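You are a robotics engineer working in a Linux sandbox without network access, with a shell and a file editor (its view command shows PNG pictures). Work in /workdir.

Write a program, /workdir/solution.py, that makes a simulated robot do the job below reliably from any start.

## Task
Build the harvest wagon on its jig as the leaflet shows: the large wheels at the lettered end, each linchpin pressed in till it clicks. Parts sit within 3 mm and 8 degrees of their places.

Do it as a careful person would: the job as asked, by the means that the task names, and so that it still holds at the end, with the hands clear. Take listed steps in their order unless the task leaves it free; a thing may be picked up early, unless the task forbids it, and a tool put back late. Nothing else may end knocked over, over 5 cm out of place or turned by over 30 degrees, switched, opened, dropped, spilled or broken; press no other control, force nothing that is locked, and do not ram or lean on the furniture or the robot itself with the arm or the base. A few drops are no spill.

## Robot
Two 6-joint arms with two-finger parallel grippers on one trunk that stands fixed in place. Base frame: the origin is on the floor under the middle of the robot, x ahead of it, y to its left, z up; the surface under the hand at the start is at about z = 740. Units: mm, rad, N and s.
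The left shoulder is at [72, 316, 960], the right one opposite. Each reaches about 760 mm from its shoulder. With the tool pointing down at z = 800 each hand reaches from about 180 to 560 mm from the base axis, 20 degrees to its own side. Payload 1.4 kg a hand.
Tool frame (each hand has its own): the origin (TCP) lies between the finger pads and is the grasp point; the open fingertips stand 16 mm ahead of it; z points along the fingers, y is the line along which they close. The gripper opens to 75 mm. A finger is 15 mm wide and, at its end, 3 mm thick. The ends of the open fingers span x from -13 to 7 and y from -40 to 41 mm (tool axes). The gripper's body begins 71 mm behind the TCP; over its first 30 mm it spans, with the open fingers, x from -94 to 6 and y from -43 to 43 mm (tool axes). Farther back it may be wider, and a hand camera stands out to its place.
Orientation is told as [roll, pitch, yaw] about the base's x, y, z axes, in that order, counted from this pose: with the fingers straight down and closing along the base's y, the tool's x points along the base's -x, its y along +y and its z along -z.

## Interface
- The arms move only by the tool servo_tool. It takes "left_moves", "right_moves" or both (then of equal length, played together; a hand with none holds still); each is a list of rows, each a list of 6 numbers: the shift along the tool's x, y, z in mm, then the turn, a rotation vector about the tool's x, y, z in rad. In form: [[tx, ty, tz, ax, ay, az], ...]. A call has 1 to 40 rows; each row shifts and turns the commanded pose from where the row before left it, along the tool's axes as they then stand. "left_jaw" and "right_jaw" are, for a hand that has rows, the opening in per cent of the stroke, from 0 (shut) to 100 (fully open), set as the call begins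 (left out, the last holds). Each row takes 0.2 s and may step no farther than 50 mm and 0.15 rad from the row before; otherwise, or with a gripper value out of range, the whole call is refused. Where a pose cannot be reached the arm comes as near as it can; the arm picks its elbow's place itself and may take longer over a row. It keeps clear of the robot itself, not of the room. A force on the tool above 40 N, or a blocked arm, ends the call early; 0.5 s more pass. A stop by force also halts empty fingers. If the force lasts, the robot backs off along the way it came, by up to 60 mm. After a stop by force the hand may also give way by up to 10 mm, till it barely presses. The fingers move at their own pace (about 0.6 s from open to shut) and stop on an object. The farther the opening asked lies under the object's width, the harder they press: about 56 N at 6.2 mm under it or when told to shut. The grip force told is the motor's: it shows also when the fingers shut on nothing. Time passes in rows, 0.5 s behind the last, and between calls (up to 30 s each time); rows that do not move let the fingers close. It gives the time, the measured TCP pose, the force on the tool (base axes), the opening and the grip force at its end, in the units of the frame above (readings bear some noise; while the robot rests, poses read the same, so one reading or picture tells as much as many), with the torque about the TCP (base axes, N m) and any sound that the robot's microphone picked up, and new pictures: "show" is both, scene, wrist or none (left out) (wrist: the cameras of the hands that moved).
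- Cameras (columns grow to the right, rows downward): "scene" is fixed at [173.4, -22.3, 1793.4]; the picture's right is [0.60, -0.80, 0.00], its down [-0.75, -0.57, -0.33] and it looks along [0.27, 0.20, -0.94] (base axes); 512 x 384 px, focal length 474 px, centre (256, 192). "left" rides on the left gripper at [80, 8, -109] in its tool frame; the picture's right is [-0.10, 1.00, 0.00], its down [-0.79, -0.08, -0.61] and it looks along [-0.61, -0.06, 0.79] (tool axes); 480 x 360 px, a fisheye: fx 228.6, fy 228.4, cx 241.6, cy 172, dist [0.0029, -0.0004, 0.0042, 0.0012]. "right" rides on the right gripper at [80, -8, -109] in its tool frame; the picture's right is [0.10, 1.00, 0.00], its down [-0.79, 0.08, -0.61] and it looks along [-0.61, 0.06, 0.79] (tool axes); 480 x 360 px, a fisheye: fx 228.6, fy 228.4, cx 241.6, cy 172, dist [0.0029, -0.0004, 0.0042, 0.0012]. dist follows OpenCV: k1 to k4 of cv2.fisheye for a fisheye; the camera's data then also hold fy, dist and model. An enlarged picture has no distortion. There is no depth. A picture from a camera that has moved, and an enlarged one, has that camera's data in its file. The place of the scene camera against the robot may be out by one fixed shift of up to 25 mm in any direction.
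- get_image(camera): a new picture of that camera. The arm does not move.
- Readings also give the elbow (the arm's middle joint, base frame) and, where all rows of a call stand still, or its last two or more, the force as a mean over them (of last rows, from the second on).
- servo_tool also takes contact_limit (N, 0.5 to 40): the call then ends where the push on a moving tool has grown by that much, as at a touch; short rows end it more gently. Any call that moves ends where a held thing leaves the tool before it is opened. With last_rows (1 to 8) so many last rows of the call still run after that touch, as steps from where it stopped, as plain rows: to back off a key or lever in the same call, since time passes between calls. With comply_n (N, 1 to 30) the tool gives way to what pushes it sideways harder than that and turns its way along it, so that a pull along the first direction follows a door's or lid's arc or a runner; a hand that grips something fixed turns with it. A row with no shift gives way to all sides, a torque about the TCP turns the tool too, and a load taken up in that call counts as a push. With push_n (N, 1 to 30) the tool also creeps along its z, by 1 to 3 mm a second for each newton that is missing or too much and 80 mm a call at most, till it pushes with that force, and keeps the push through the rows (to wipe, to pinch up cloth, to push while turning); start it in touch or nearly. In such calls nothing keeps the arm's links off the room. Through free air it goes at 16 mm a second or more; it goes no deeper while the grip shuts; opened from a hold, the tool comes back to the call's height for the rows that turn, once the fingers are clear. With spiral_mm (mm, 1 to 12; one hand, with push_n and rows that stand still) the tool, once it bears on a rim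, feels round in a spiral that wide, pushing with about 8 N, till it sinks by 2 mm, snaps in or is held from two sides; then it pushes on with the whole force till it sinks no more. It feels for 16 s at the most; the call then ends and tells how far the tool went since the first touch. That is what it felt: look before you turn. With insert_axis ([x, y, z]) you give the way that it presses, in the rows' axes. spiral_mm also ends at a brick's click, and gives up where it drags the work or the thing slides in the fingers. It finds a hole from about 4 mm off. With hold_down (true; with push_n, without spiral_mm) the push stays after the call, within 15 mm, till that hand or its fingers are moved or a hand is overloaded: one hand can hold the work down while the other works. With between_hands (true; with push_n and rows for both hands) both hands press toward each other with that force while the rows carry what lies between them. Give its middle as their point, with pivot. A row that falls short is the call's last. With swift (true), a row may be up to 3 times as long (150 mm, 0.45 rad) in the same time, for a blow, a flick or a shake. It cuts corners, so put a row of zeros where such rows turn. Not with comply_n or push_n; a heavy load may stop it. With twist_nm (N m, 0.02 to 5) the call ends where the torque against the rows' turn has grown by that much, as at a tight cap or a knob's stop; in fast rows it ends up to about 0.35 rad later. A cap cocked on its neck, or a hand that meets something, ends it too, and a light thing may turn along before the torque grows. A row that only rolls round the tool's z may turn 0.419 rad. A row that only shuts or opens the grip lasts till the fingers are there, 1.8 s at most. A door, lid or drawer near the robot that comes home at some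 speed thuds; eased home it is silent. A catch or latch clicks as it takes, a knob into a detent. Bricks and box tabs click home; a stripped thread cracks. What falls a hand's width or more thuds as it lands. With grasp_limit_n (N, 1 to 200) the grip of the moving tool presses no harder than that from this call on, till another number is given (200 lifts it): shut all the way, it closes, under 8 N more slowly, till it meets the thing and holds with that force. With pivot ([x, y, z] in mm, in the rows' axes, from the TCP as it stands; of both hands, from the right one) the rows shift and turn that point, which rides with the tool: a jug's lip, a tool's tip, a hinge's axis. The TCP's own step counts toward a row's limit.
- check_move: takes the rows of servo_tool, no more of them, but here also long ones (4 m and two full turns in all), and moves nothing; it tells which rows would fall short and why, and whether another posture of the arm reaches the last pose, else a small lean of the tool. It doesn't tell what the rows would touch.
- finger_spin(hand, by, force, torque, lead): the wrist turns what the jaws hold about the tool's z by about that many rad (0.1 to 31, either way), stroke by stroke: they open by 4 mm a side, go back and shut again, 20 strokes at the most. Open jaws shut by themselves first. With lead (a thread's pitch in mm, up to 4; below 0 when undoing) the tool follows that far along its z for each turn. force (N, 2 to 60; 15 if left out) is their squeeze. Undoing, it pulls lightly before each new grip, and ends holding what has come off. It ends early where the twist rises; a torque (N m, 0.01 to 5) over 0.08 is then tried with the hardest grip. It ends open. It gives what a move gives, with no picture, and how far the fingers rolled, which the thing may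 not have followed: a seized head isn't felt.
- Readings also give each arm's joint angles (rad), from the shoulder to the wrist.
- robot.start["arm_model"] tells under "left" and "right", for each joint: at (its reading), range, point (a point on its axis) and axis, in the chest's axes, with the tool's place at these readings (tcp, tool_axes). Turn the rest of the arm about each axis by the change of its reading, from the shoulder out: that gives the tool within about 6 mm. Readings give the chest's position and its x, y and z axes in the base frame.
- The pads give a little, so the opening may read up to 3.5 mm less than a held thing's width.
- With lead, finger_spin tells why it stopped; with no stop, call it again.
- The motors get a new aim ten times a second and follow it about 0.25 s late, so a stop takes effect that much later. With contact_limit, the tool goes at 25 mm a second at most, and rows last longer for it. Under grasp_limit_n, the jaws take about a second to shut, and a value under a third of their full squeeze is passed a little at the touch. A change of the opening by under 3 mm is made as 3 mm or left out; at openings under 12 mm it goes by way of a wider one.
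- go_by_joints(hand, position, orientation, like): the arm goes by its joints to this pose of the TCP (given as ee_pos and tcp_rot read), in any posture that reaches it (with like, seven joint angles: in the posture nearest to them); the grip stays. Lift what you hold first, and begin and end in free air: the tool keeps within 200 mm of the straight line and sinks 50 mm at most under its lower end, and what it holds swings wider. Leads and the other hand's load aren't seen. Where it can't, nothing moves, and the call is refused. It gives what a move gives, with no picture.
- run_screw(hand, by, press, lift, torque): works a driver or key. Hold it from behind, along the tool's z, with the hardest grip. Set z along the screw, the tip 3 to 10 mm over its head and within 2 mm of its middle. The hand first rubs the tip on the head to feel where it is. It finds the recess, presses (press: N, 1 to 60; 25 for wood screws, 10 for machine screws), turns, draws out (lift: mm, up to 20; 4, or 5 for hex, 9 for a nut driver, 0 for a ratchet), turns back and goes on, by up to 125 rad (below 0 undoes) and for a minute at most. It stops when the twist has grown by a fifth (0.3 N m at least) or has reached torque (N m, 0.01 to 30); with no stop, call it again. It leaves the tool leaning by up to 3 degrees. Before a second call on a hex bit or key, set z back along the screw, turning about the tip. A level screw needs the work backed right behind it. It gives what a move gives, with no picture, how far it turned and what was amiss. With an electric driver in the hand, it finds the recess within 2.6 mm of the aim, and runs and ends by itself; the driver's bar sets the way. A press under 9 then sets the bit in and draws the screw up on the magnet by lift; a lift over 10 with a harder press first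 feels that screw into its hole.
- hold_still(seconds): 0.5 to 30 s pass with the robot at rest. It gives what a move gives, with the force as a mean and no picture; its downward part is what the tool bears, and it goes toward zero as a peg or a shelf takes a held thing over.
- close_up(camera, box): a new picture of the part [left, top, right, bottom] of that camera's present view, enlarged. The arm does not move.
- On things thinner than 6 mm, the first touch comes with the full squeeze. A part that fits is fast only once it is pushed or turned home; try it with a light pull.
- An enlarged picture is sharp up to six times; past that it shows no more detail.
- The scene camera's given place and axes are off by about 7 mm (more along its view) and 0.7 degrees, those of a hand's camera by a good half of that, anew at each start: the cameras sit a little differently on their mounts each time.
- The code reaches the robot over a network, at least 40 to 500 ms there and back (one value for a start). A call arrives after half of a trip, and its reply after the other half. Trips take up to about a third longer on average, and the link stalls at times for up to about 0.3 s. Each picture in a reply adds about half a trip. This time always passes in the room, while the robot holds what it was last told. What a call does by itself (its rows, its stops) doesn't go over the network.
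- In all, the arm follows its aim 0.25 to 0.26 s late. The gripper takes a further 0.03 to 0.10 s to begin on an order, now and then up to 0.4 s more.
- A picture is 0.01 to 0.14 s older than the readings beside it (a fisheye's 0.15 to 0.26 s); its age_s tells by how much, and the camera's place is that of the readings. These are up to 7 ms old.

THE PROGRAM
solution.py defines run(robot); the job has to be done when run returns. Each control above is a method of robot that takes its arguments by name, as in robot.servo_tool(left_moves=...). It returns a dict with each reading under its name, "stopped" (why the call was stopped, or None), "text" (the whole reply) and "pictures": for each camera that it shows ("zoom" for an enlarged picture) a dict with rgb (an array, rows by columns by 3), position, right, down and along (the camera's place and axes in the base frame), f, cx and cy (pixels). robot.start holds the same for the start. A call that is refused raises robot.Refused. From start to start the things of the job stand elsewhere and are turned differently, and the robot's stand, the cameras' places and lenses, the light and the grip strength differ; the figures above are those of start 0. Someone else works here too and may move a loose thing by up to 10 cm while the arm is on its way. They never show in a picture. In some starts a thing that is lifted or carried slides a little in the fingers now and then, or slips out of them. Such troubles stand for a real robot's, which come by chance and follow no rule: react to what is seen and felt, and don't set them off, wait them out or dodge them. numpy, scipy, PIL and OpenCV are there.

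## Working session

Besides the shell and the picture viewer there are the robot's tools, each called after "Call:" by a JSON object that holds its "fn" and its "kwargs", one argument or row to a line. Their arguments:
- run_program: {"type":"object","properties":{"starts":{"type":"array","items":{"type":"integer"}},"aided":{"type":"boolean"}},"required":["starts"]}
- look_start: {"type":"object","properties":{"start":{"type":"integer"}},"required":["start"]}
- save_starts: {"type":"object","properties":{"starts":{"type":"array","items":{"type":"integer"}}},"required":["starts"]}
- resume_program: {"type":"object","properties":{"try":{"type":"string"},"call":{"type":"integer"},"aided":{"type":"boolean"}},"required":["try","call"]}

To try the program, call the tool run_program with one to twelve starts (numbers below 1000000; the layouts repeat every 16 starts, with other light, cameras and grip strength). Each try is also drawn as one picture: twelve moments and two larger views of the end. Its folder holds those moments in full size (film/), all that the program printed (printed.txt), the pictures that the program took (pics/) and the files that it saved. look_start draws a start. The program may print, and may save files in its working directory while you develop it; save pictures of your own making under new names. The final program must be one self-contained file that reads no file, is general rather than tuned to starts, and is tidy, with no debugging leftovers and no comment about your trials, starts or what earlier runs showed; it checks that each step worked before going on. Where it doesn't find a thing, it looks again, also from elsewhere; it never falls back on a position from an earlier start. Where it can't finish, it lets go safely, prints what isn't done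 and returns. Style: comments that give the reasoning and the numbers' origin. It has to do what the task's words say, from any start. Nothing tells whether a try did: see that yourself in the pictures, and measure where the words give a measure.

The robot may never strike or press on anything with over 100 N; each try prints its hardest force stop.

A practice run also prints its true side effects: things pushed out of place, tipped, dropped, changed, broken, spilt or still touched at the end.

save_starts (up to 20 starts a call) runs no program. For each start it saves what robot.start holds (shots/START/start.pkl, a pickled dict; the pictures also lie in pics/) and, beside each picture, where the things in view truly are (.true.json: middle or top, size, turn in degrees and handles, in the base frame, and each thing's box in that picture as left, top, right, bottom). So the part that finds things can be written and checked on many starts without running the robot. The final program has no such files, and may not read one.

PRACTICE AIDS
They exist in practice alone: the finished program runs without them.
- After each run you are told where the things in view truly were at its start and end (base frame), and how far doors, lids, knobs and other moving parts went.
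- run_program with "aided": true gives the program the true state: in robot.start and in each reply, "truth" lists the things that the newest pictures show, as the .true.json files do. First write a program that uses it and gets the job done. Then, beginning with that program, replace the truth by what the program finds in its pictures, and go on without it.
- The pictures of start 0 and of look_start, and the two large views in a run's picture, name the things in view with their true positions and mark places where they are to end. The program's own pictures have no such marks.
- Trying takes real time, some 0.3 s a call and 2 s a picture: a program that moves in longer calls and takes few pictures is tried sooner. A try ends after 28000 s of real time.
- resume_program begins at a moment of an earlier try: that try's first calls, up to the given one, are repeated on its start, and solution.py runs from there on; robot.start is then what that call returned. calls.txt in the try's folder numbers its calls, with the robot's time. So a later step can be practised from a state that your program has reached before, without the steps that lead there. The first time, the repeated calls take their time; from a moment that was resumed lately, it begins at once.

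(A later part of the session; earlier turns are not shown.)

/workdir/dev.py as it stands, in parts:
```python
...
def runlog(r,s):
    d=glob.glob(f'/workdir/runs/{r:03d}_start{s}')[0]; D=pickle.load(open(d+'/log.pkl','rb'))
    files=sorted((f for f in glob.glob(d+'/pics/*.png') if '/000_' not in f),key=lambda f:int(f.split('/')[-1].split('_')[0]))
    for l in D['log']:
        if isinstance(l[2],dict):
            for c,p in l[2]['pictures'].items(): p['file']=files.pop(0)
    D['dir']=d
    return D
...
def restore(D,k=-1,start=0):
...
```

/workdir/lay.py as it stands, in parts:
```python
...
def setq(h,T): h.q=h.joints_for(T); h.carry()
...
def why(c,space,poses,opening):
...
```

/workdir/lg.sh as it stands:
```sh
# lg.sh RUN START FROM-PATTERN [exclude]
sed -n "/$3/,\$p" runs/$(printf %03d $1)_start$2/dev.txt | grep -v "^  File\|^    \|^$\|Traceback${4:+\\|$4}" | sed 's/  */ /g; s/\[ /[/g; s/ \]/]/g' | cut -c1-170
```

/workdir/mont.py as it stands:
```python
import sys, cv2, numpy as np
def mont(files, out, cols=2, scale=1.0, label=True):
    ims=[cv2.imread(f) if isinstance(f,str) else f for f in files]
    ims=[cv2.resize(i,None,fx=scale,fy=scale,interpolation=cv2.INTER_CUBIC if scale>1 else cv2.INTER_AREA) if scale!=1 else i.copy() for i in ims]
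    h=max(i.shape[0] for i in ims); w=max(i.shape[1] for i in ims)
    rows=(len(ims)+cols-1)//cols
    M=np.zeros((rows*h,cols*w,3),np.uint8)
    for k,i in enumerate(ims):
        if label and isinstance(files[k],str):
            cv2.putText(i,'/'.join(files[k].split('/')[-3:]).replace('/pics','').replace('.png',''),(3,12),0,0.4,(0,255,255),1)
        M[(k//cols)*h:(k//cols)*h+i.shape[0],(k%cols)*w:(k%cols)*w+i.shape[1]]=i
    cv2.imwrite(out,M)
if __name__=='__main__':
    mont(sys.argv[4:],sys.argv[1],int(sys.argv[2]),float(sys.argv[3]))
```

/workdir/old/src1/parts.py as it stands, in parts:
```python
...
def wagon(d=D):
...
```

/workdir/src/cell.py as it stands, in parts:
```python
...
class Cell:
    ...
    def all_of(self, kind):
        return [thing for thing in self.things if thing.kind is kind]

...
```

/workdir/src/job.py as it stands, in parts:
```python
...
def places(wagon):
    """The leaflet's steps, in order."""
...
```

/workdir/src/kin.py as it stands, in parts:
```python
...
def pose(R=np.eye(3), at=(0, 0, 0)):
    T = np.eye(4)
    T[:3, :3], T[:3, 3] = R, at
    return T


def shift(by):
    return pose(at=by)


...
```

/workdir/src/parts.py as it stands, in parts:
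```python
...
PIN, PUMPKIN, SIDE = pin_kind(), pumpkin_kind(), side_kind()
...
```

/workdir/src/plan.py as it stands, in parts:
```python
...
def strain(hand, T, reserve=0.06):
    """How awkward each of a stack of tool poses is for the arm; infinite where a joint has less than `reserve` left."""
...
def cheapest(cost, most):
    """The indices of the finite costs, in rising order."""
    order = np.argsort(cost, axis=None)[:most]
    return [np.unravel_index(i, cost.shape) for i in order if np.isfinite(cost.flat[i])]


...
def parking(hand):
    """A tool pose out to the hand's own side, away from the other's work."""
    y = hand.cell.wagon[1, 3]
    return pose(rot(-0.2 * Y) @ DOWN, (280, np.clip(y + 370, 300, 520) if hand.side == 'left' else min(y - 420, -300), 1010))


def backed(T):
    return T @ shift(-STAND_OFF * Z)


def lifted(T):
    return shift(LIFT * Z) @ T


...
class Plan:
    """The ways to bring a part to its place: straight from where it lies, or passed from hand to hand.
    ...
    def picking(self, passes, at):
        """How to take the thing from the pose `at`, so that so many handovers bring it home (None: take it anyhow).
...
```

View /workdir/v/a.png

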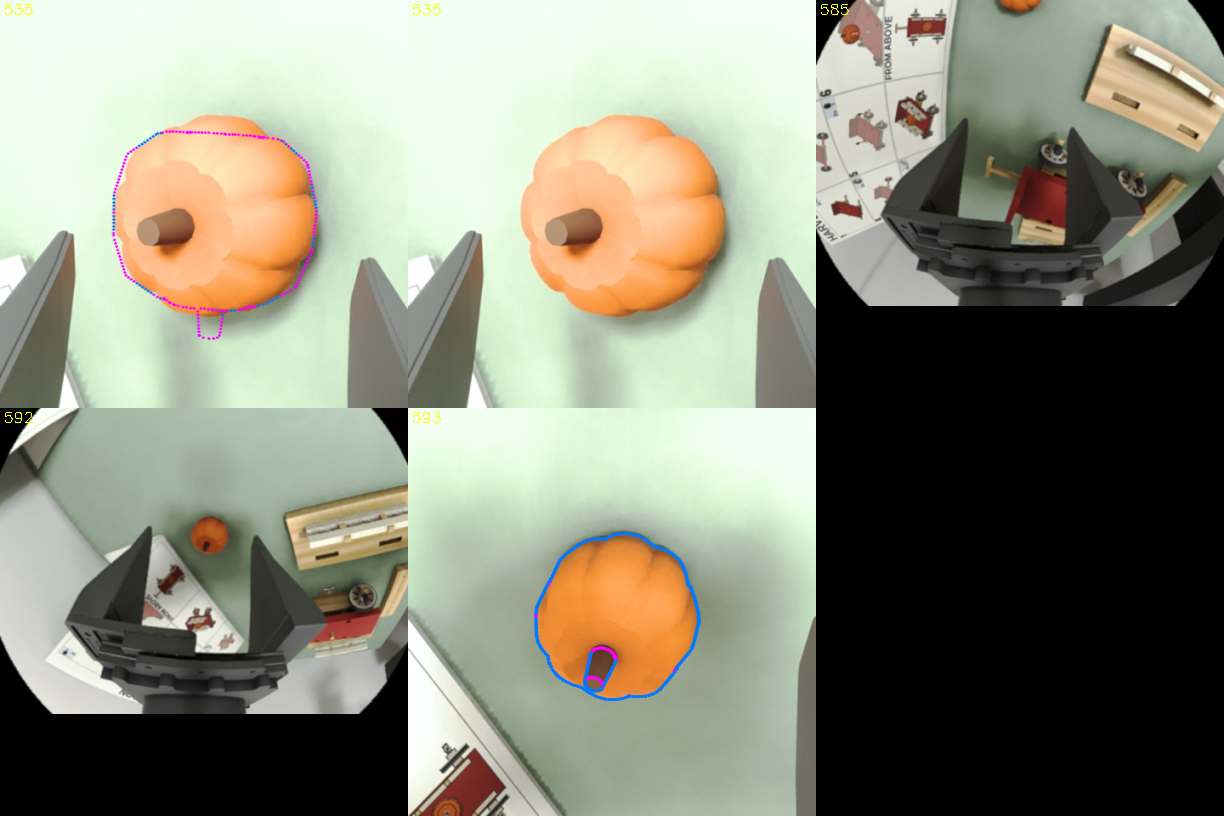

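```bash
cd /workdir && cat dev.py | head -60; cat > t45.py <<'EOF'
from lay import *
import collections
D=runlog(37,118)
print([t for t,d in D['snaps']])
for cnd in D.get('cands',[]):
    if cnd[0]=='pumpkin': print(cnd[2],cnd[1][:3,3].round(),cnd[1][:3,2].round(2),np.round(cnd[3:],2))
EOF
OMP_NUM_THREADS=1 python3 t45.py | head -60; cat devtail.py
```

```text
import pickle,glob,sys,time,json,os
from mont import mont
for f in os.environ.get('MODS','kin vis parts hand cell plan job').split():
    if os.path.exists(f'/workdir/src/{f}.py'): exec(compile(open(f'/workdir/src/{f}.py').read(),f'/workdir/src/{f}.py','exec'))
np.set_printoptions(precision=2,suppress=True,linewidth=170)
def rundir(n): return glob.glob(f'/workdir/runs/{n:03d}_*')[0]
def load(n):
    d=rundir(n); L=pickle.load(open(d+'/log.pkl','rb'))
    return L
def shot(n): return pickle.load(open(f'/workdir/shots/{n}/start.pkl','rb'))
def draw(pic,bodies,others=(),k=1,im=None):
    if im is None: im=cv2.resize(pic.colour.astype(np.uint8)[:,:,::-1],None,fx=k,fy=k,interpolation=cv2.INTER_CUBIC).copy()
    l=Outline(pic,bodies[0],list(others),4.5/k)
    if len(l.points):
        l.match(l.pixels,2); r=np.abs(((l.found-l.pixels)*l.normal).sum(1))
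        for (u,v),g in zip(l.pixels,(r<1.2)&(l.sure>.25)): cv2.circle(im,(int(((u+.5)*k-.5)*16),int(((v+.5)*k-.5)*16)),12,(255,80,0) if g else (255,0,255),-1,cv2.LINE_AA,4)
    return im
def runlog(r,s):
    d=glob.glob(f'/workdir/runs/{r:03d}_start{s}')[0]; D=pickle.load(open(d+'/log.pkl','rb'))
    files=sorted((f for f in glob.glob(d+'/pics/*.png') if '/000_' not in f),key=lambda f:int(f.split('/')[-1].split('_')[0]))
    for l in D['log']:
        if isinstance(l[2],dict):
            for c,p in l[2]['pictures'].items(): p['file']=files.pop(0)
    D['dir']=d
    return D
def getpic(D,call,camera=None):
    p=dict(list(D['log'][call-1][2]['pictures'].values())[0]); p['rgb']=cv2.imread(p['file'])[:,:,::-1]
    return Picture(p,camera)
class FakeRobot:
    Refused=RuntimeError
    def __init__(s,n): s.start=shot(n%16)
def restore(D,k=-1,start=0):
    S=D['snaps'][k][1] if isinstance(k,int) else [s for t,s in D['snaps'] if t==k][0]
    c=Job(FakeRobot(start)); c.wagon,c.base=S['wagon'],S['base']; c.scene=Eye(c.robot,'scene',S['scene'])
    c.leaflet=[(Shape([Solid(p)]),np.eye(4)) for p in S['leaflet']]; K={k.name:k for k in NEEDED}
    for name,P,m in S['things']: t=Thing(K[name],P); t.mounted=m; c.things.append(t)
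    for h,d in zip(c.hands,S['hands']):
        for a in ('errors','seat','trim','q','aim','lead','opening','grip'): setattr(h,a,d[a])
        if d['held'] is not None:
            h.held=c.things[d['held']]; G=h.held.kind.grasps
            h.grasp=G[d['grasp']] if 'grasp' in d else min(G,key=lambda g:min(np.abs(A@g.tool-inv(h.grip)).sum() for A in h.held.kind.alike))
            h.point=apply(inv(h.grip)@inv(h.grasp.tool),h.grasp.point); h.nominal=inv(h.grip)
    return c
def say(*a): print(*a)
DEV={}
['prep', 0, 1, 'trouble', 2, 3, 4, 5, 6, 7, 'trouble', 'trouble', 'trouble', 'trouble', 'trouble', 'trouble', 'trouble', 'end']
11 [ 572. -290.  767.] [ 0.46  0.89 -0.01] [  0.91   0.68 106.   117.  ]
11 [ 572. -290.  767.] [ 0.47  0.88 -0.01] [  0.91   0.67 107.   118.  ]
11 [ 584. -267.  741.] [ 0. -0.  1.] [  0.78   0.56 116.   152.  ]
11 [ 584. -267.  741.] [ 0.   -0.01  1.  ] [  0.84   0.59 124.   152.  ]
11 [ 584. -267.  741.] [ 0.   -0.01  1.  ] [  0.85   0.6  123.   148.  ]
540 [ 578. -218.  766.] [-0.79 -0.61  0.  ] [ 0.06  0.04  5.   88.  ]
540 [ 577. -256.  767.] [-0.39  0.92 -0.  ] [ 0.17  0.15 15.   82.  ]
540 [ 575. -208.  766.] [-0.52 -0.86  0.  ] [ 0.14  0.1  10.   70.  ]
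540 [ 588. -219.  766.] [-0.94 -0.34  0.  ] [ 0.14  0.09 14.   97.  ]
540 [ 591. -224.  766.] [-0.97 -0.23  0.  ] [ 0.14  0.08 11.   78.  ]
542 [ 584. -267.  740.] [-0.    0.01  1.  ] [  0.83   0.53 153.   191.  ]
542 [ 584. -267.  740.] [-0.    0.01  1.  ] [  0.83   0.53 157.   195.  ]
542 [ 584. -267.  740.] [-0.01  0.01  1.  ] [  0.85   0.54 154.   187.  ]
542 [ 584. -267.  740.] [-0.    0.01  1.  ] [  0.83   0.53 154.   189.  ]
542 [ 584. -267.  740.] [-0.01  0.01  1.  ] [  0.83   0.53 154.   190.  ]
551 [ 572. -290.  767.] [ 0.46  0.89 -0.01] [  0.92   0.69 109.   118.  ]
551 [ 572. -290.  767.] [ 0.47  0.88 -0.01] [  0.92   0.68 108.   118.  ]
551 [ 584. -267.  741.] [ 0.   -0.01  1.  ] [  0.83   0.58 122.   150.  ]
551 [ 584. -267.  741.] [ 0. -0.  1.] [  0.82   0.59 121.   151.  ]
551 [ 584. -267.  741.] [ 0.   -0.01  1.  ] [  0.84   0.59 125.   154.  ]
555 [ 586. -242.  767.] [-0.95 -0.3  -0.  ] [  0.18   0.12  36.   201.  ]
555 [ 568. -226.  767.] [-0.2  -0.98  0.  ] [  0.16   0.11  30.   190.  ]
555 [ 588. -245.  767.] [-0.97 -0.25 -0.  ] [  0.18   0.13  37.   201.  ]
555 [ 584. -266.  766.] [-0.73  0.69 -0.  ] [  0.19   0.13  39.   211.  ]
555 [ 581. -236.  766.] [-0.85 -0.52  0.  ] [  0.17   0.1   32.   193.  ]
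565 [ 561. -256.  767.] [ 0.78 -0.63 -0.  ] [  0.22   0.16  24.   109.  ]
565 [ 598. -265.  767.] [-0.98 -0.19 -0.  ] [  0.19   0.13  24.   127.  ]
565 [ 584. -250.  767.] [-0.33 -0.94 -0.  ] [  0.26   0.18  31.   122.  ]
565 [ 585. -250.  767.] [-0.35 -0.94  0.  ] [  0.27   0.19  31.   117.  ]
565 [ 597. -260.  766.] [-0.91 -0.42 -0.  ] [  0.27   0.19  33.   126.  ]
578 [ 585. -267.  742.] [-0.01  0.    1.  ] [  0.88   0.61 162.   188.  ]
578 [ 585. -267.  742.] [-0.01  0.    1.  ] [  0.89   0.62 161.   186.  ]
578 [ 585. -267.  742.] [-0.01  0.    1.  ] [  0.86   0.6  159.   188.  ]
578 [ 585. -267.  742.] [-0.01  0.    1.  ] [  0.87   0.6  163.   190.  ]
578 [ 585. -267.  742.] [-0.01  0.    1.  ] [  0.88   0.61 156.   181.  ]
582 [ 581. -265.  741.] [0. 0. 1.] [  0.92   0.62 110.   121.  ]
582 [ 581. -265.  741.] [0.01 0.   1.  ] [  0.91   0.6  110.   124.  ]
582 [ 581. -265.  741.] [0.01 0.   1.  ] [  0.92   0.61 110.   121.  ]
582 [ 581. -265.  741.] [0.01 0.   1.  ] [  0.92   0.62 106.   118.  ]
582 [ 581. -265.  741.] [0.01 0.   1.  ] [  0.91   0.6  109.   123.  ]
586 [ 570. -279.  766.] [0.35 0.94 0.  ] [  0.16   0.11  18.   115.  ]
586 [ 569. -278.  766.] [0.4  0.92 0.  ] [  0.17   0.12  19.   113.  ]
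586 [ 576. -282.  766.] [ 0.05  1.   -0.01] [  0.35   0.23  79.   226.  ]
586 [ 600. -271.  766.] [-0.83  0.57 -0.  ] [  0.15   0.11  17.   121.  ]
586 [ 600. -268.  766.] [-0.87  0.49  0.  ] [  0.15   0.11  19.   129.  ]
593 [ 584. -268.  741.] [ 0. -0.  1.] [  0.92   0.63 187.   207.  ]
593 [ 584. -268.  741.] [0. 0. 1.] [  0.93   0.63 187.   206.  ]
593 [ 584. -268.  741.] [-0. -0.  1.] [  0.93   0.63 188.   208.  ]
593 [ 584. -268.  741.] [-0.  0.  1.] [  0.94   0.64 191.   211.  ]
593 [ 584. -268.  741.] [0. 0. 1.] [  0.93   0.64 187.   206.  ]
598 [ 584. -268.  741.] [-0.  0.  1.] [  0.94   0.74 134.   144.  ]
598 [ 584. -268.  741.] [-0.  0.  1.] [  0.97   0.78 141.   146.  ]
598 [ 584. -268.  741.] [0. 0. 1.] [  0.95   0.76 141.   149.  ]
598 [ 584. -268.  741.] [0.01 0.01 1.  ] [  0.91   0.73 134.   148.  ]
598 [ 584. -268.  741.] [0.   0.01 1.  ] [  0.94   0.75 139.   148.  ]
600 [ 584. -269.  741.] [0. 0. 1.] [  0.92   0.63 182.   203.  ]
600 [ 584. -269.  741.] [0. 0. 1.] [  0.9    0.61 183.   208.  ]
600 [ 584. -269.  741.] [0. 0. 1.] [  0.91   0.63 182.   205.  ]
600 [ 584. -269.  741.] [0. 0. 1.] [  0.92   0.63 187.   208.  ]


# ================================================================= development only
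import pickle, time, traceback, os, sys
np.set_printoptions(precision=2, suppress=True, linewidth=170)
DEV = dict(n=0, log=[], fits=0, t0=time.time(), clock=0, quiet=False)
DEVF = open('dev.txt', 'w') if __name__ != 'dev' else sys.stdout
def say(*a):
    print(f"[{DEV['n']} {DEV['clock']:.0f}s]", *a, file=DEVF, flush=True)
class Rec:
    def __init__(s, robot):
        s.r = robot; s.start = robot.start; s.Refused = robot.Refused
    def __getattr__(s, n):
        f = getattr(s.r, n)
        def g(**k):
            DEV['n'] += 1
            try:
                o = f(**k)
            except s.Refused as e:
                DEV['log'].append((n, k, str(e))); raise
            small = dict(o); small['pictures'] = {c: {a: b for a, b in p.items() if a != 'rgb'} for c, p in o.get('pictures', {}).items()}
            DEV['log'].append((n, k, small)); DEV['clock'] = o.get('clock', DEV['clock'])
            odd = [l for l in o.get('text', '').split('\n') if not l.startswith(('clock', 'left_', 'right_', 'chest', 'left joints', 'right joints', 'stops so far'))]
            if n == 'servo_tool' and (odd or o.get('stopped')): say('TEXT', odd, o.get('stopped'))
            for c, p in o.get('pictures', {}).items(): p['call'] = DEV['n']
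            return o
        return g
_pinit = Picture.__init__
def _pi(self, data, camera=None):
    _pinit(self, data, camera); self.call = data.get('call', 0)
Picture.__init__ = _pi
_finit = Fit.__init__
def _name(shape):
    for k, v in globals().items():
        if v is shape or (isinstance(v, Kind) and v.shape is shape): return k
    return 'TIPS'
def _fi(self, pictures, bodies, others, centre, *a, **k):
    _finit(self, pictures, bodies, others, centre, *a, **k)
    for p in pictures: DEV.setdefault('cams', {})[p.call] = p.camera
    tw = twist_of(self.motion, centre); who = sys._getframe(1).f_code.co_name
    sd = np.sqrt(np.diag(self.covariance))
    if who not in ('best_of', 'find_wagon', 'review') or DEV.get('all'):
        say(f'  fit {_name(bodies[0][0])} {who} pics {[p.call for p in pictures]} agree {self.agreement:.2f} n {self.count}/{self.expected} move', tw[:3], np.degrees(tw[3:]), 'sd', sd[:3])
    for line in getattr(self, 'lines', []):
        if hasattr(line, 'home'):
            DEV.setdefault('marks', []).append((line.picture.call, _name(bodies[0][0]), who, self.agreement,
                line.picture.project(apply(self.motion, line.home)).astype(np.float32), line.found.astype(np.float32), line.normal.astype(np.float16), line.sure.astype(np.float16)))
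Fit.__init__ = _fi
def dump(job):
    return dict(wagon=job.wagon, base=job.base, scene=job.scene and job.scene.lens.camera, leaflet=[b[0][0].corners for b in job.leaflet],
        things=[(t.kind.name, t.pose, t.mounted) for t in job.things], call=DEV['n'],
        hands=[dict(errors=h.errors, seat=h.seat, trim=h.trim, q=h.q, aim=h.aim, lead=h.lead, opening=h.opening, grip=h.grip,
                    held=job.things.index(h.held) if h.held else None, grasp=h.held.kind.grasps.index(h.grasp) if h.held else None) for h in job.hands])
def snap(job, tag):
    DEV.setdefault('snaps', []).append((tag, dump(job)))
_run = run
def dev_run(robot, main):
    job = Job(Rec(robot))
    try:
        main(job)
    except Exception:
        say(traceback.format_exc()); print('CRASH', traceback.format_exc().split('\n')[-2])
    snap(job, 'end')
    say('real', round(time.time() - DEV['t0']), 'cpu', round(time.process_time()), 'pictures', sum(len(l[2]['pictures']) for l in DEV['log'] if isinstance(l[2], dict)))
    pickle.dump({k: DEV.get(k) for k in ('log', 'marks', 'snaps', 'cams', 'cands')}, open('log.pkl', 'wb'))Traceback (most recent call last):
  File "/workdir/t45.py", line 6, in <module>
    if cnd[0]=='pumpkin': print(cnd[2],cnd[1][:3,3].round(),cnd[1][:3,2].round(2),np.round(cnd[3:],2))
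                          ~~~~~^^^^^^^^^^^^^^^^^^^^^^^^^^^^^^^^^^^^^^^^^^^^^^^^^^^^^^^^^^^^^^^^^^^^^^^
BrokenPipeError: [Errno 32] Broken pipe
```

```bash
cd /workdir && bash lg.sh 37 121 "===== left stake" "settle" | head -90
```

```text
[472 1184s] ===== left stake side
[472 1184s] pick stake side [537.18 273.08 769.57] left lean 10.0 [-15. 0. 43.5] 8.7
[476 1197s] fit SIDE look_at pics [476] agree 0.90 n 207/259 move [-2.89 2.14 3.17] [0.02 0.52 -0.02] sd [0.73 0.21 2.07]
[478 1203s] fit SIDE look_at pics [478] agree 0.90 n 211/269 move [-0.87 0.12 -1.21] [-0.35 0.88 -0.01] sd [1.19 0.23 1.26]
[480 1209s] at [0.7 1.01 0.1 -0. 0. 0.]
[481 1211s] opening 7.9 8.7
[483 1212s] fit SIDE check_grip pics [483] agree 0.70 n 96/159 move [-0.55 -0.25 -0.82] [-0.64 -0.78 0.23] sd [1.66 0.29 1.38]
[483 1212s] grip [0.62 -0.32 10.74] [0.5 -0.86 -0.3]
[483 1212s] insert left stake side left lean 9.0 q [0.45 0.79 1.22 0.98 1.68 0.41]
[487 1220s] fit WAGON look_in pics [486, 487] agree 0.87 n 281/325 move [-2.43 1.64 -0.44] [-0.17 0.1 0.22] sd [0.21 0.12 0.61]
[487 1220s] fit SIDE check_grip pics [487] agree 0.91 n 91/122 move [2.66 0.09 0.26] [0.21 2.53 -0.33] sd [0.35 0.18 0.96]
[487 1220s] grip [-2.04 -0.17 10.9] [0.4 1.67 0.07]
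[491 1230s] fit WAGON look_in pics [490, 491] agree 0.90 n 254/290 move [0.52 0.5 0.2] [0.26 0.04 -0.01] sd [0.19 0.13 0.45]
[491 1230s] fit SIDE check_grip pics [491] agree 0.87 n 80/116 move [-0.04 0.06 0.82] [0. 1.21 -0.09] sd [0.34 0.12 0.91]
[491 1230s] grip [-2.17 -0.11 10.09] [0.42 2.88 0.16]
[491 1230s] miss [-1.07 1.18 0.] short 20.73 tilt [-0.09 1.2 0.11]
[492 1240s] miss [-1.36 -0.09 0.] short 17.52 tilt [0.04 -0.29 -0.25]
[494 1240s] fit WAGON look_in pics [493, 494] agree 0.83 n 233/286 move [-0.56 -1.79 -1.23] [-0.32 0.12 -0.15] sd [0.23 0.15 0.64]
[494 1240s] fit SIDE check_grip pics [494] agree 0.84 n 79/115 move [-0.04 -0.02 0.19] [-0. 0.35 -0.02] sd [0.35 0.12 0.93]
[494 1240s] grip [-2.18 -0.13 9.9] [0.43 3.23 0.18]
[494 1240s] miss [-1.11 1.63 0.] short 18.86 tilt [0.36 -0.06 -0.13]
[494 1240s] NOT IN
[498 1246s] fit WAGON look_in pics [497, 498] agree 0.92 n 255/284 move [0.25 0.56 0.73] [0.2 -0.08 -0.03] sd [0.2 0.12 0.57]
[498 1246s] fit SIDE check_grip pics [498] agree 0.86 n 76/112 move [-0.05 0.05 0.05] [-0.04 0.08 0.] sd [0.36 0.13 0.94]
[498 1246s] grip [-2.14 -0.08 9.84] [0.47 3.3 0.17]
[498 1246s] miss [-0.74 -1.28 0.] short 18.74 tilt [-0.15 0.16 -0.28]
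[499 1255s] miss [0.22 -0.48 0.] short 18.49 tilt [-0.45 -0.57 -0.07]
[501 1255s] fit WAGON look_in pics [500, 501] agree 0.90 n 243/278 move [0.38 1.14 0.08] [0.23 0.02 0.2] sd [0.18 0.13 0.42]
[501 1255s] fit SIDE check_grip pics [501] agree 0.86 n 76/111 move [-0.04 -0.01 0.21] [-0. 0.35 -0.03] sd [0.37 0.13 0.96]
[501 1255s] grip [-2.15 -0.09 9.63] [0.48 3.65 0.19]
[501 1255s] miss [-0.48 -1.62 0.] short 18.54 tilt [-0.68 -0.23 -0.3]
[501 1255s] NOT IN
[505 1262s] fit WAGON look_in pics [504, 505] agree 0.83 n 228/286 move [-0.64 -1.39 0.49] [-0.23 -0.04 -0.22] sd [0.21 0.13 0.57]
[505 1262s] fit SIDE check_grip pics [505] agree 0.83 n 73/112 move [0. 0.05 -0.15] [0.02 -0.45 0.05] sd [0.37 0.13 0.94]
[505 1262s] grip [-2.12 -0.04 9.77] [0.45 3.2 0.14]
[505 1262s] miss [0.93 1.27 0.] short 19.56 tilt [0.12 -0.32 0.13]
[506 1271s] miss [1.97 -0.28 0.] short 17.94 tilt [-0.32 -0.48 -0.05]
[508 1271s] fit WAGON look_in pics [507, 508] agree 0.94 n 252/275 move [0.14 0.43 -0.8] [0.12 0.05 0.11] sd [0.2 0.12 0.44]
[508 1271s] fit SIDE check_grip pics [508] agree 0.85 n 75/114 move [-0. 0. 0.01] [-0.02 0.1 -0.01] sd [0.37 0.13 0.93]
[508 1271s] grip [-2.12 -0.04 9.76] [0.48 3.3 0.14]
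[508 1271s] miss [1.74 -0.72 0.] short 18.73 tilt [-0.47 -0.43 -0.16]
[508 1271s] NOT IN
[512 1277s] fit WAGON look_in pics [511, 512] agree 0.90 n 247/283 move [0.37 0.49 0.97] [0.08 0.05 0.04] sd [0.19 0.13 0.47]
[512 1277s] fit SIDE check_grip pics [512] agree 0.86 n 79/116 move [-0.01 -0.04 0.11] [-0. 0.28 -0.03] sd [0.37 0.13 0.93]
[512 1277s] grip [-2.14 -0.08 9.65] [0.49 3.59 0.17]
[512 1277s] miss [0.11 0.32 0.] short 19.23 tilt [0.01 0.19 -0.02]
[513 1286s] miss [-1. -1.06 0.] short 17.75 tilt [-0.17 -0.48 -0.12]
[515 1286s] fit WAGON look_in pics [514, 515] agree 0.91 n 239/272 move [-0.14 -1.06 -1.41] [-0.26 0.02 -0.07] sd [0.2 0.12 0.49]
[515 1286s] fit SIDE check_grip pics [515] agree 0.86 n 75/112 move [0.03 0.01 -0.13] [-0.01 -0.27 0.01] sd [0.37 0.13 0.92]
[515 1286s] grip [-2.14 -0.07 9.78] [0.5 3.32 0.16]
[515 1286s] miss [-0.63 -0.02 0.] short 19.1 tilt [0.08 -0.77 -0.04]
[515 1286s] NOT IN
[519 1293s] fit WAGON look_in pics [518, 519] agree 0.89 n 259/298 move [0.03 0.43 1.19] [0.24 -0.15 -0.05] sd [0.18 0.12 0.46]
[519 1293s] fit SIDE check_grip pics [519] agree 0.86 n 78/114 move [-0.04 -0.01 0.16] [0. 0.34 -0.02] sd [0.36 0.12 0.94]
[519 1293s] grip [-2.14 -0.08 9.62] [0.5 3.65 0.18]
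[519 1293s] miss [0.24 -1.61 0.] short 18.49 tilt [-0.25 0.4 0.02]
[520 1302s] miss [0.24 -1.8 0.] short 18.18 tilt [-0.5 -0.51 -0.22]
[522 1302s] fit WAGON look_in pics [521, 522] agree 0.91 n 252/285 move [0.03 -0.16 -0.75] [-0.09 0.07 0.13] sd [0.19 0.12 0.46]
[522 1302s] fit SIDE check_grip pics [522] agree 0.85 n 75/112 move [0.03 0.01 -0.11] [0.01 -0.25 0.03] sd [0.38 0.13 0.93]
[522 1302s] grip [-2.14 -0.06 9.73] [0.48 3.4 0.15]
[522 1302s] miss [0.43 -1.62 0.] short 18.88 tilt [-0.39 -0.83 -0.32]
[522 1302s] NOT IN
[526 1308s] fit WAGON look_in pics [525, 526] agree 0.91 n 252/282 move [0.17 0.81 0.56] [0.03 -0.02 -0.04] sd [0.19 0.13 0.49]
[526 1308s] fit SIDE check_grip pics [526] agree 0.86 n 76/113 move [-0. 0. -0.06] [-0.02 -0.07 -0.] sd [0.36 0.12 0.94]
[526 1308s] grip [-2.13 -0.06 9.79] [0.5 3.33 0.15]
[526 1308s] miss [-1.18 -1.01 0.] short 18.7 tilt [-0.09 0.03 0.1]
[527 1317s] miss [2.49 -0.55 0.] short 17.93 tilt [-0.5 -0.37 -0.12]
[529 1317s] fit WAGON look_in pics [528, 529] agree 0.92 n 250/282 move [0.55 0.69 -0.6] [0.14 0.01 0.11] sd [0.19 0.13 0.44]
[529 1317s] fit SIDE check_grip pics [529] agree 0.86 n 75/111 move [-0.02 0.02 0.01] [-0. 0.02 0.01] sd [0.37 0.13 0.96]
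[529 1317s] grip [-2.11 -0.05 9.77] [0.5 3.35 0.14]
[529 1317s] miss [1.9 -1.22 0.] short 18.54 tilt [-0.64 -0.36 -0.22]
[529 1317s] NOT IN
[533 1324s] fit WAGON look_in pics [532, 533] agree 0.86 n 250/296 move [-1.04 -1.66 0.77] [-0.13 0.05 -0.22] sd [0.19 0.13 0.45]
[533 1324s] fit SIDE check_grip pics [533] agree 0.85 n 77/114 move [0.01 -0.02 -0.01] [0.02 0.08 -0.01] sd [0.36 0.13 0.84]
[533 1324s] grip [-2.11 -0.06 9.78] [0.48 3.43 0.15]
[533 1324s] miss [0.63 0.81 0.] short 18.6 tilt [0.19 -0.06 0.17]
[534 1333s] miss [-1.07 0.46 0.] short 17.91 tilt [-0.05 -0.62 0.06]
[536 1333s] fit WAGON look_in pics [535, 536] agree 0.90 n 237/269 move [0.31 -0.26 -0.57] [0. -0.06 0.07] sd [0.2 0.13 0.48]
[536 1333s] fit SIDE check_grip pics [536] agree 0.86 n 79/114 move [0.01 -0.01 0.08] [0.01 0.16 -0.02] sd [0.37 0.12 0.92]
[536 1333s] grip [-2.14 -0.07 9.7] [0.48 3.59 0.17]
[536 1333s] miss [-1.49 0.71 0.] short 18.51 tilt [-0.03 -0.4 -0.03]
[536 1333s] NOT IN
[540 1340s] fit WAGON look_in pics [539, 540] agree 0.91 n 248/280 move [0.23 0.64 0.46] [-0.06 -0.01 -0.01] sd [0.19 0.12 0.47]
[540 1340s] fit SIDE check_grip pics [540] agree 0.85 n 74/112 move [-0.01 0.03 -0.1] [-0.04 -0.23 0.03] sd [0.37 0.13 0.93]
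[540 1340s] grip [-2.1 -0.05 9.79] [0.51 3.36 0.14]
[540 1340s] miss [-0.23 -0.88 0.] short 18.84 tilt [0.11 -0.11 0.09]
[541 1348s] miss [0.9 0.38 0.] short 18.08 tilt [-0.3 -0.45 -0.07]
[543 1348s] fit WAGON look_in pics [542, 543] agree 0.92 n 244/274 move [0.26 0.72 -0.45] [0.12 -0.01 0.09] sd [0.19 0.13 0.44]
[543 1348s] fit SIDE check_grip pics [543] agree 0.85 n 77/114 move [-0.01 -0. 0.05] [0.03 0.11 -0.] sd [0.37 0.13 0.92]
[543 1348s] grip [-2.1 -0.05 9.74] [0.48 3.47 0.15]
```

```bash
cd /workdir && python3 ov.py 37 121 3 0.85 493 494 494p 514p 515p 483 && bash lg.sh 37 121 "===== left stake" "settle\|fit \|grip\|miss\|NOT IN" | head -40; bash lg.sh 37 121 "===== pumpkin" "settle" | head -32
```

```text
6
[472 1184s] ===== left stake side
[472 1184s] pick stake side [537.18 273.08 769.57] left lean 10.0 [-15. 0. 43.5] 8.7
[480 1209s] at [0.7 1.01 0.1 -0. 0. 0.]
[481 1211s] opening 7.9 8.7
[483 1212s] insert left stake side left lean 9.0 q [0.45 0.79 1.22 0.98 1.68 0.41]
[579 1428s] TROUBLE left stake side the left stake side does not go in
[584 1436s] review rack 0.6 0.27 98 164 [0.31 0.44 -0.37 0. 0. -0.01]
[585 1436s] review rack 0.97 0.6 351 361 [-0.31 0.93 -0.11 -0.01 -0. -0.]
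[586 1436s] review pin block 0.93 0.58 300 321 [-0.01 -1.28 0.05 0. -0.01 -0.]
[587 1436s] review stake side 0.87 0.57 305 447 [0.17 0.39 -0.06 0. 0. -0.]
[588 1436s] insert left stake side left lean 10.0 q [0.46 0.77 1.26 0.96 1.69 0.41]
[683 1648s] TROUBLE left stake side the left stake side does not go in
[688 1656s] review rack 0.67 0.31 108 162 [0.32 0.45 -0.39 0. 0. -0.01]
[689 1656s] review rack 0.91 0.55 281 348 [-0.01 -0.02 0. -0. -0. -0.]
[690 1656s] review pin block 0.91 0.56 291 318 [-0.02 -0.05 0.09 0. -0.01 0.]
[691 1656s] review stake side 0.86 0.56 295 438 [-0.16 -0.43 -0.06 0. 0. 0.01]
[692 1656s] insert left stake side left lean 10.0 q [0.46 0.76 1.28 0.94 1.69 0.41]
[790 1883s] TROUBLE left stake side the left stake side does not go in
[795 1890s] review rack 0.57 0.25 88 155 [0.07 0.08 -0.29 0. 0. -0.]
[796 1890s] review rack 0.91 0.54 263 346 [-0.02 -0.03 0.05 -0. -0. -0.]
[797 1890s] review pin block 0.92 0.57 293 318 [0. -0.01 0.08 0. -0. 0.]
[798 1890s] review stake side 0.86 0.57 289 439 [0.07 -0.01 -0.05 0. -0. -0.]
[798 1890s] lay down [283.61 -246.53 755.65]
[802 1910s] TROUBLE left stake side the stake side has to be taken anew
[814 1928s] review rack 0.61 0.26 97 160 [0.18 1.18 -0.32 0. 0. -0.01]
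[815 1928s] review rack 0.87 0.53 247 341 [0.01 -0.01 0.02 -0. 0. 0.]
[816 1928s] review pin block 0.92 0.57 293 318 [-0. -0.03 0.08 0. -0. 0.]
[817 1928s] review stake side 0.84 0.54 337 524 [-0.02 0.31 -0.04 -0. -0. -0.]
[818 1928s] review stake side 0.0 0.0 0 0 [0. 0. 0. 0. 0. 0.]
[818 1928s] pick stake side [438.33 -145.67 768.53] left lean 40.0 [-15. 0. 43.5] 8.7
[826 1958s] at [0.11 0.95 3.44 -0. 0. 0.]
[827 1960s] opening 7.9 8.7
[829 1962s] insert left stake side left lean 40.0 q [0.56 0.43 1.96 0.13 1.96 0.41]
[928 2188s] TROUBLE left stake side the left stake side does not go in
[933 2196s] review rack 0.62 0.28 100 161 [-0.01 0.39 -0.24 -0. 0. 0.]
[934 2196s] review rack 0.85 0.52 246 347 [-0.03 -0.02 0.05 -0. -0. -0.]
[935 2196s] review pin block 0.93 0.58 296 318 [-0. -0.03 0.08 0. -0. -0.]
[936 2196s] review stake side 0.0 0.0 0 0 [0. 0. 0. 0. 0. 0.]
[937 2196s] insert left stake side left lean 41.0 q [0.56 0.44 1.97 0.09 1.97 0.4]
[1035 2422s] TROUBLE left stake side the left stake side does not go in
[433 1090s] ===== pumpkin
[433 1090s] pick pumpkin [609.97 -170.82 766.65] right lean 23.0 [0. 0. 20.] 52.5
[437 1104s] fit PUMPKIN look_at pics [437] agree 0.91 n 228/253 move [-1.86 -3.4 -0.76] [-0.08 -0.96 0.73] sd [0.27 0.1 0.22]
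[439 1110s] fit PUMPKIN look_at pics [439] agree 0.97 n 222/235 move [-0.2 0.93 0.07] [-0.29 0.14 0.11] sd [0.25 0.11 0.17]
[441 1116s] at [0.63 0.51 1. -0. 0. -0.]
[442 1118s] opening 50.4 52.5
[444 1119s] fit PUMPKIN check_grip pics [444] agree 0.92 n 107/122 move [-0.66 -0.2 -3.94] [0.3 -0.64 -0.37] sd [0.42 0.16 0.49]
[444 1119s] grip [2.16 -0.01 11.36] [0.03 -0.69 0.4]
[444 1119s] insert pumpkin right lean 23.0 q [0.72 1.06 0.8 0.87 1.58 0.08]
[448 1128s] fit WAGON look_in pics [447, 448] agree 0.87 n 359/501 move [-1.18 -1.11 0.33] [0.23 0.17 0.08] sd [0.15 0.12 0.22]
[448 1128s] fit PUMPKIN check_grip pics [448] agree 0.89 n 161/186 move [0.39 0.2 -0.62] [-0.7 0.72 -0.32] sd [0.23 0.23 0.23]
[448 1128s] grip [2.01 -0.08 12.1] [0.27 0.3 0.63]
[452 1138s] fit WAGON look_in pics [451, 452] agree 0.85 n 373/519 move [-0.59 1.19 -0.37] [-0. -0.04 -0.01] sd [0.21 0.09 0.24]
[452 1138s] fit PUMPKIN check_grip pics [452] agree 0.92 n 164/183 move [0.06 0.06 -0.11] [0.12 -0.31 -0.06] sd [0.22 0.22 0.19]
[452 1138s] grip [1.98 -0.07 12.24] [0.38 -0.02 0.65]
[452 1138s] miss [0.46 -2.98 0.] short 17.71 tilt [-0.16 -0.07 -0.05]
[453 1147s] miss [1.41 1.85 0.] short 14.27 tilt [0.5 -0.72 -0.04]
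[455 1147s] fit WAGON look_in pics [454, 455] agree 0.85 n 357/501 move [-0.35 0.22 -0.75] [-0.01 -0.04 0.] sd [0.22 0.1 0.25]
[455 1147s] fit PUMPKIN check_grip pics [455] agree 0.90 n 153/174 move [-0.05 -0.05 0.09] [0.01 0.04 -0.11] sd [0.23 0.24 0.19]
[455 1147s] grip [2.01 -0.08 12.13] [0.4 0. 0.76]
[455 1147s] miss [1.69 1.58 0.] short 15.11 tilt [0.52 -0.64 -0.15]
[455 1147s] NOT IN
[460 1158s] fit WAGON look_in pics [459, 460] agree 0.85 n 348/490 move [0.8 -0.7 0.31] [0.06 0.01 -0.1] sd [0.19 0.1 0.25]
[460 1158s] fit PUMPKIN check_grip pics [460] agree 0.91 n 163/184 move [0.01 0.01 -0.01] [-0.03 0.02 -0.14] sd [0.21 0.21 0.18]
[460 1158s] grip [2.01 -0.08 12.15] [0.47 0.04 0.89]
[460 1158s] miss [-0.03 0.45 0.] short 21.09 tilt [-0.05 -0.13 -0.13]
[461 1167s] miss [-1.63 -0.75 0.] short 2.18 tilt [-0.15 0.36 0.02]
[463 1167s] fit WAGON look_in pics [462, 463] agree 0.83 n 380/548 move [-0.62 0.33 0.51] [0.04 -0.14 0.1] sd [0.21 0.08 0.23]
[463 1167s] fit PUMPKIN check_grip pics [463] agree 0.67 n 117/181 move [-0.19 -0.23 0.13] [-0.03 -0.18 -0.05] sd [0.33 0.33 0.23]
[463 1167s] grip [2.22 -0.14 11.92] [0.61 -0.08 0.88]
[463 1167s] miss [-1.18 -1.33 0.] short 1.8 tilt [-0.22 0.32 -0.14]
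[464 1173s] stroke 4 [-8.3 -8.1 -1.7] [0. 0.9 0.6]
```

View /workdir/v/a.png

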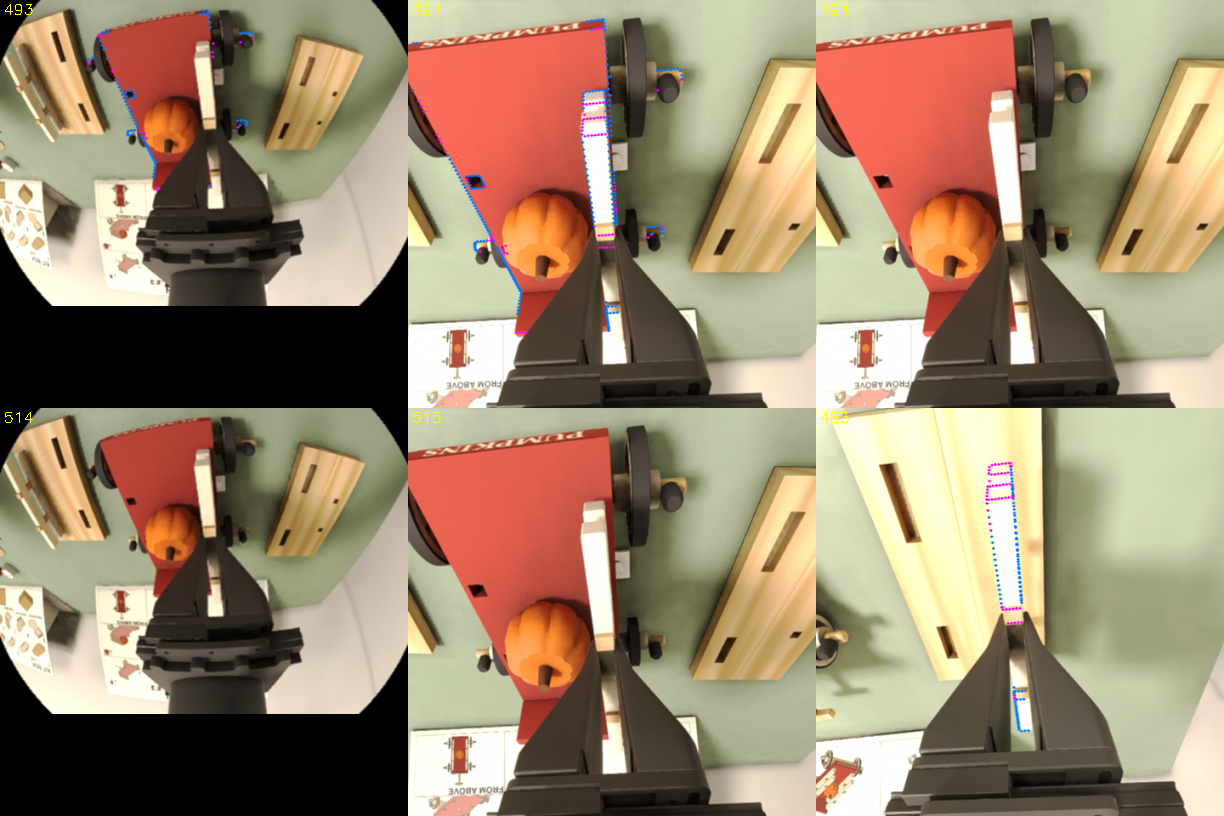

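```bash
cd /workdir && cat > t45.py <<'EOF'
from lay import *
import collections
D=runlog(37,118)
c=restore(D,9,118); c.steps=places(c.wagon)
for h in c.hands: setq(h,parking(h))
th=c.all_of(PUMPKIN)[0]; th.pose=shift((584,-268,741))
print(c.wagon[:3,3],c.base[:3,3], c.leaflet[0][0][0].corners[:,:].round()[::2].tolist())
P=Plan(c,th,c.steps[8]); print(P.feasible,{h.side:np.isfinite(P.onward[0][h]).sum() for h in c.hands})
print([bool(P.picking(n,th.pose)) for n in (0,1,2,None)])
h=c.hands[1]; poses=th.pose@P.tools; cost=strain(h,poses)+P.own
print(collections.Counter((why(c,P.spaces[h],[poses[i],backed(poses[i]),lifted(poses[i])],59)) for i in cheapest(cost,1500)).most_common(20), np.isfinite(cost).sum())
EOF
OMP_NUM_THREADS=1 python3 t45.py; for d in runs/03[5-7]_start*; do echo -n "$d "; awk '/=====/{if(n!="")printf "%s:%d ",n,k; n=substr($4,1,1) substr($5,1,1) substr($6,1,1); k=0} /NOT IN/{k++} END{printf "%s:%d\n",n,k}' $d/dev.txt; done
```

```text
[416.92 -24.02 740.  ] [-2.58 -7.67 -1.06] [[835.0, -160.0, 740.0], [835.0, 305.0, 740.0], [798.0, 305.0, 740.0], [785.0, 292.0, 740.0], [765.0, 270.0, 740.0], [715.0, 212.0, 740.0], [670.0, 160.0, 740.0], [665.0, 152.0, 740.0], [662.0, 148.0, 740.0], [662.0, 72.0, 740.0], [672.0, -210.0, 740.0], [675.0, -272.0, 740.0], [678.0, -272.0, 740.0], [688.0, -268.0, 740.0], [695.0, -262.0, 740.0], [712.0, -250.0, 740.0], [810.0, -180.0, 740.0], [830.0, -165.0, 740.0]]
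True {'left': np.int64(44), 'right': np.int64(44)}
[True, True, True, True]
[(None, 428), ('palm-room[2]@1', 48), ('link-room[3]@0', 25), ('palm-rack[0]@0', 25), ('link-room[3]@1', 21), ('palm-stake side[1]@0', 20), ('joint3@1', 17), ('palm-stake side[0]@0', 17), ('palm-linchpin[0]@1', 16), ('palm-room[3]@0', 7), ('palm-room[2]@0', 7), ('palm-room[0]@0', 5), ('palm-small wheel[0]@1', 3), ('palm-room[3]@1', 2), ('finger-rack[0]@0', 2), ('link-wagon[1]@1', 2), ('palm-small wheel[3]@1', 2), ('link-wagon[0]@0', 1), ('link-room[2]@0', 1), ('finger-rack[0]@1', 1)] 652
runs/035_start80 rlw:0 rrw:0 rll:1 rrl:0 flw:0 frw:0 fll:0 frl:0 p:1 lss:2 rss:0
runs/035_start81 rlw:0 rrw:0 rll:0 rrl:0 flw:0 frw:0 fll:0 frl:1 p:0 lss:0 rss:0
runs/035_start83 rlw:0 rrw:0 rll:0 rrl:0 flw:0 frw:0 fll:0 frl:0 p:0 lss:0 rss:0
runs/035_start85 rlw:0 rrw:0 rll:0 rrl:0 flw:0 frw:1 fll:0 frl:3 p:0 lss:0 rss:1
runs/035_start91 rlw:0 rrw:0 rll:0 rrl:1 flw:0 frw:0 fll:0 frl:0 p:0 lss:0 rss:0
runs/035_start93 rlw:0 rrw:0 rll:0 rrl:0 flw:0 frw:0 fll:0 frl:0 p:1 lss:0 rss:0
runs/036_start100 rlw:0 rrw:0 rll:0 rrl:0 flw:0 frw:0 fll:0 frl:0
runs/036_start102 :0
runs/036_start103 rlw:0 rrw:0 rll:0 rrl:1 flw:0 frw:0 fll:0
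runs/036_start104 rlw:0 rrw:0 rll:0 rrl:0 flw:0 frw:0 fll:0 frl:0 p:3 lss:0 rss:0
runs/036_start105 rlw:0 rrw:0 rll:0 rrl:0 flw:0 frw:0 fll:0 frl:0 p:0 lss:0 rss:0
runs/036_start106 rlw:0 rrw:0 rll:0 rrl:0 flw:0 frw:0 fll:0 frl:3 p:0 lss:0 rss:0
runs/036_start108 :0
runs/036_start111 rlw:0 rrw:0 rll:0 rrl:0 flw:0 frw:0 fll:0 frl:0 p:0 lss:0 rss:0
runs/036_start98 rlw:0 rrw:0 rll:0 rrl:0 flw:0 frw:0 fll:0 frl:1 p:0 lss:0 rss:0
runs/037_start110 rlw:0 rrw:0 rll:1 rrl:1 flw:0 frw:0 fll:1 frl:0 p:0 lss:0 rss:0
runs/037_start116 rlw:0 rrw:0 rll:0 rrl:1 flw:0 frw:1 fll:0 frl:0 p:0 lss:0 rss:0
runs/037_start118 rlw:0 rrw:0 rll:0 rrl:0 flw:1 frw:2 fll:0 frl:0 p:0
runs/037_start119 rlw:0 rrw:0 rll:2 rrl:2 flw:0 frw:0 fll:0 frl:10 p:0 lss:13 rss:0
runs/037_start121 rlw:0 rrw:0 rll:0 rrl:0 flw:0 frw:0 fll:1 frl:0 p:1 lss:78
runs/037_start124 rlw:0 rrw:0 rll:1 rrl:0 flw:0 frw:0 fll:0 frl:0 p:0 lss:0 rss:0
```

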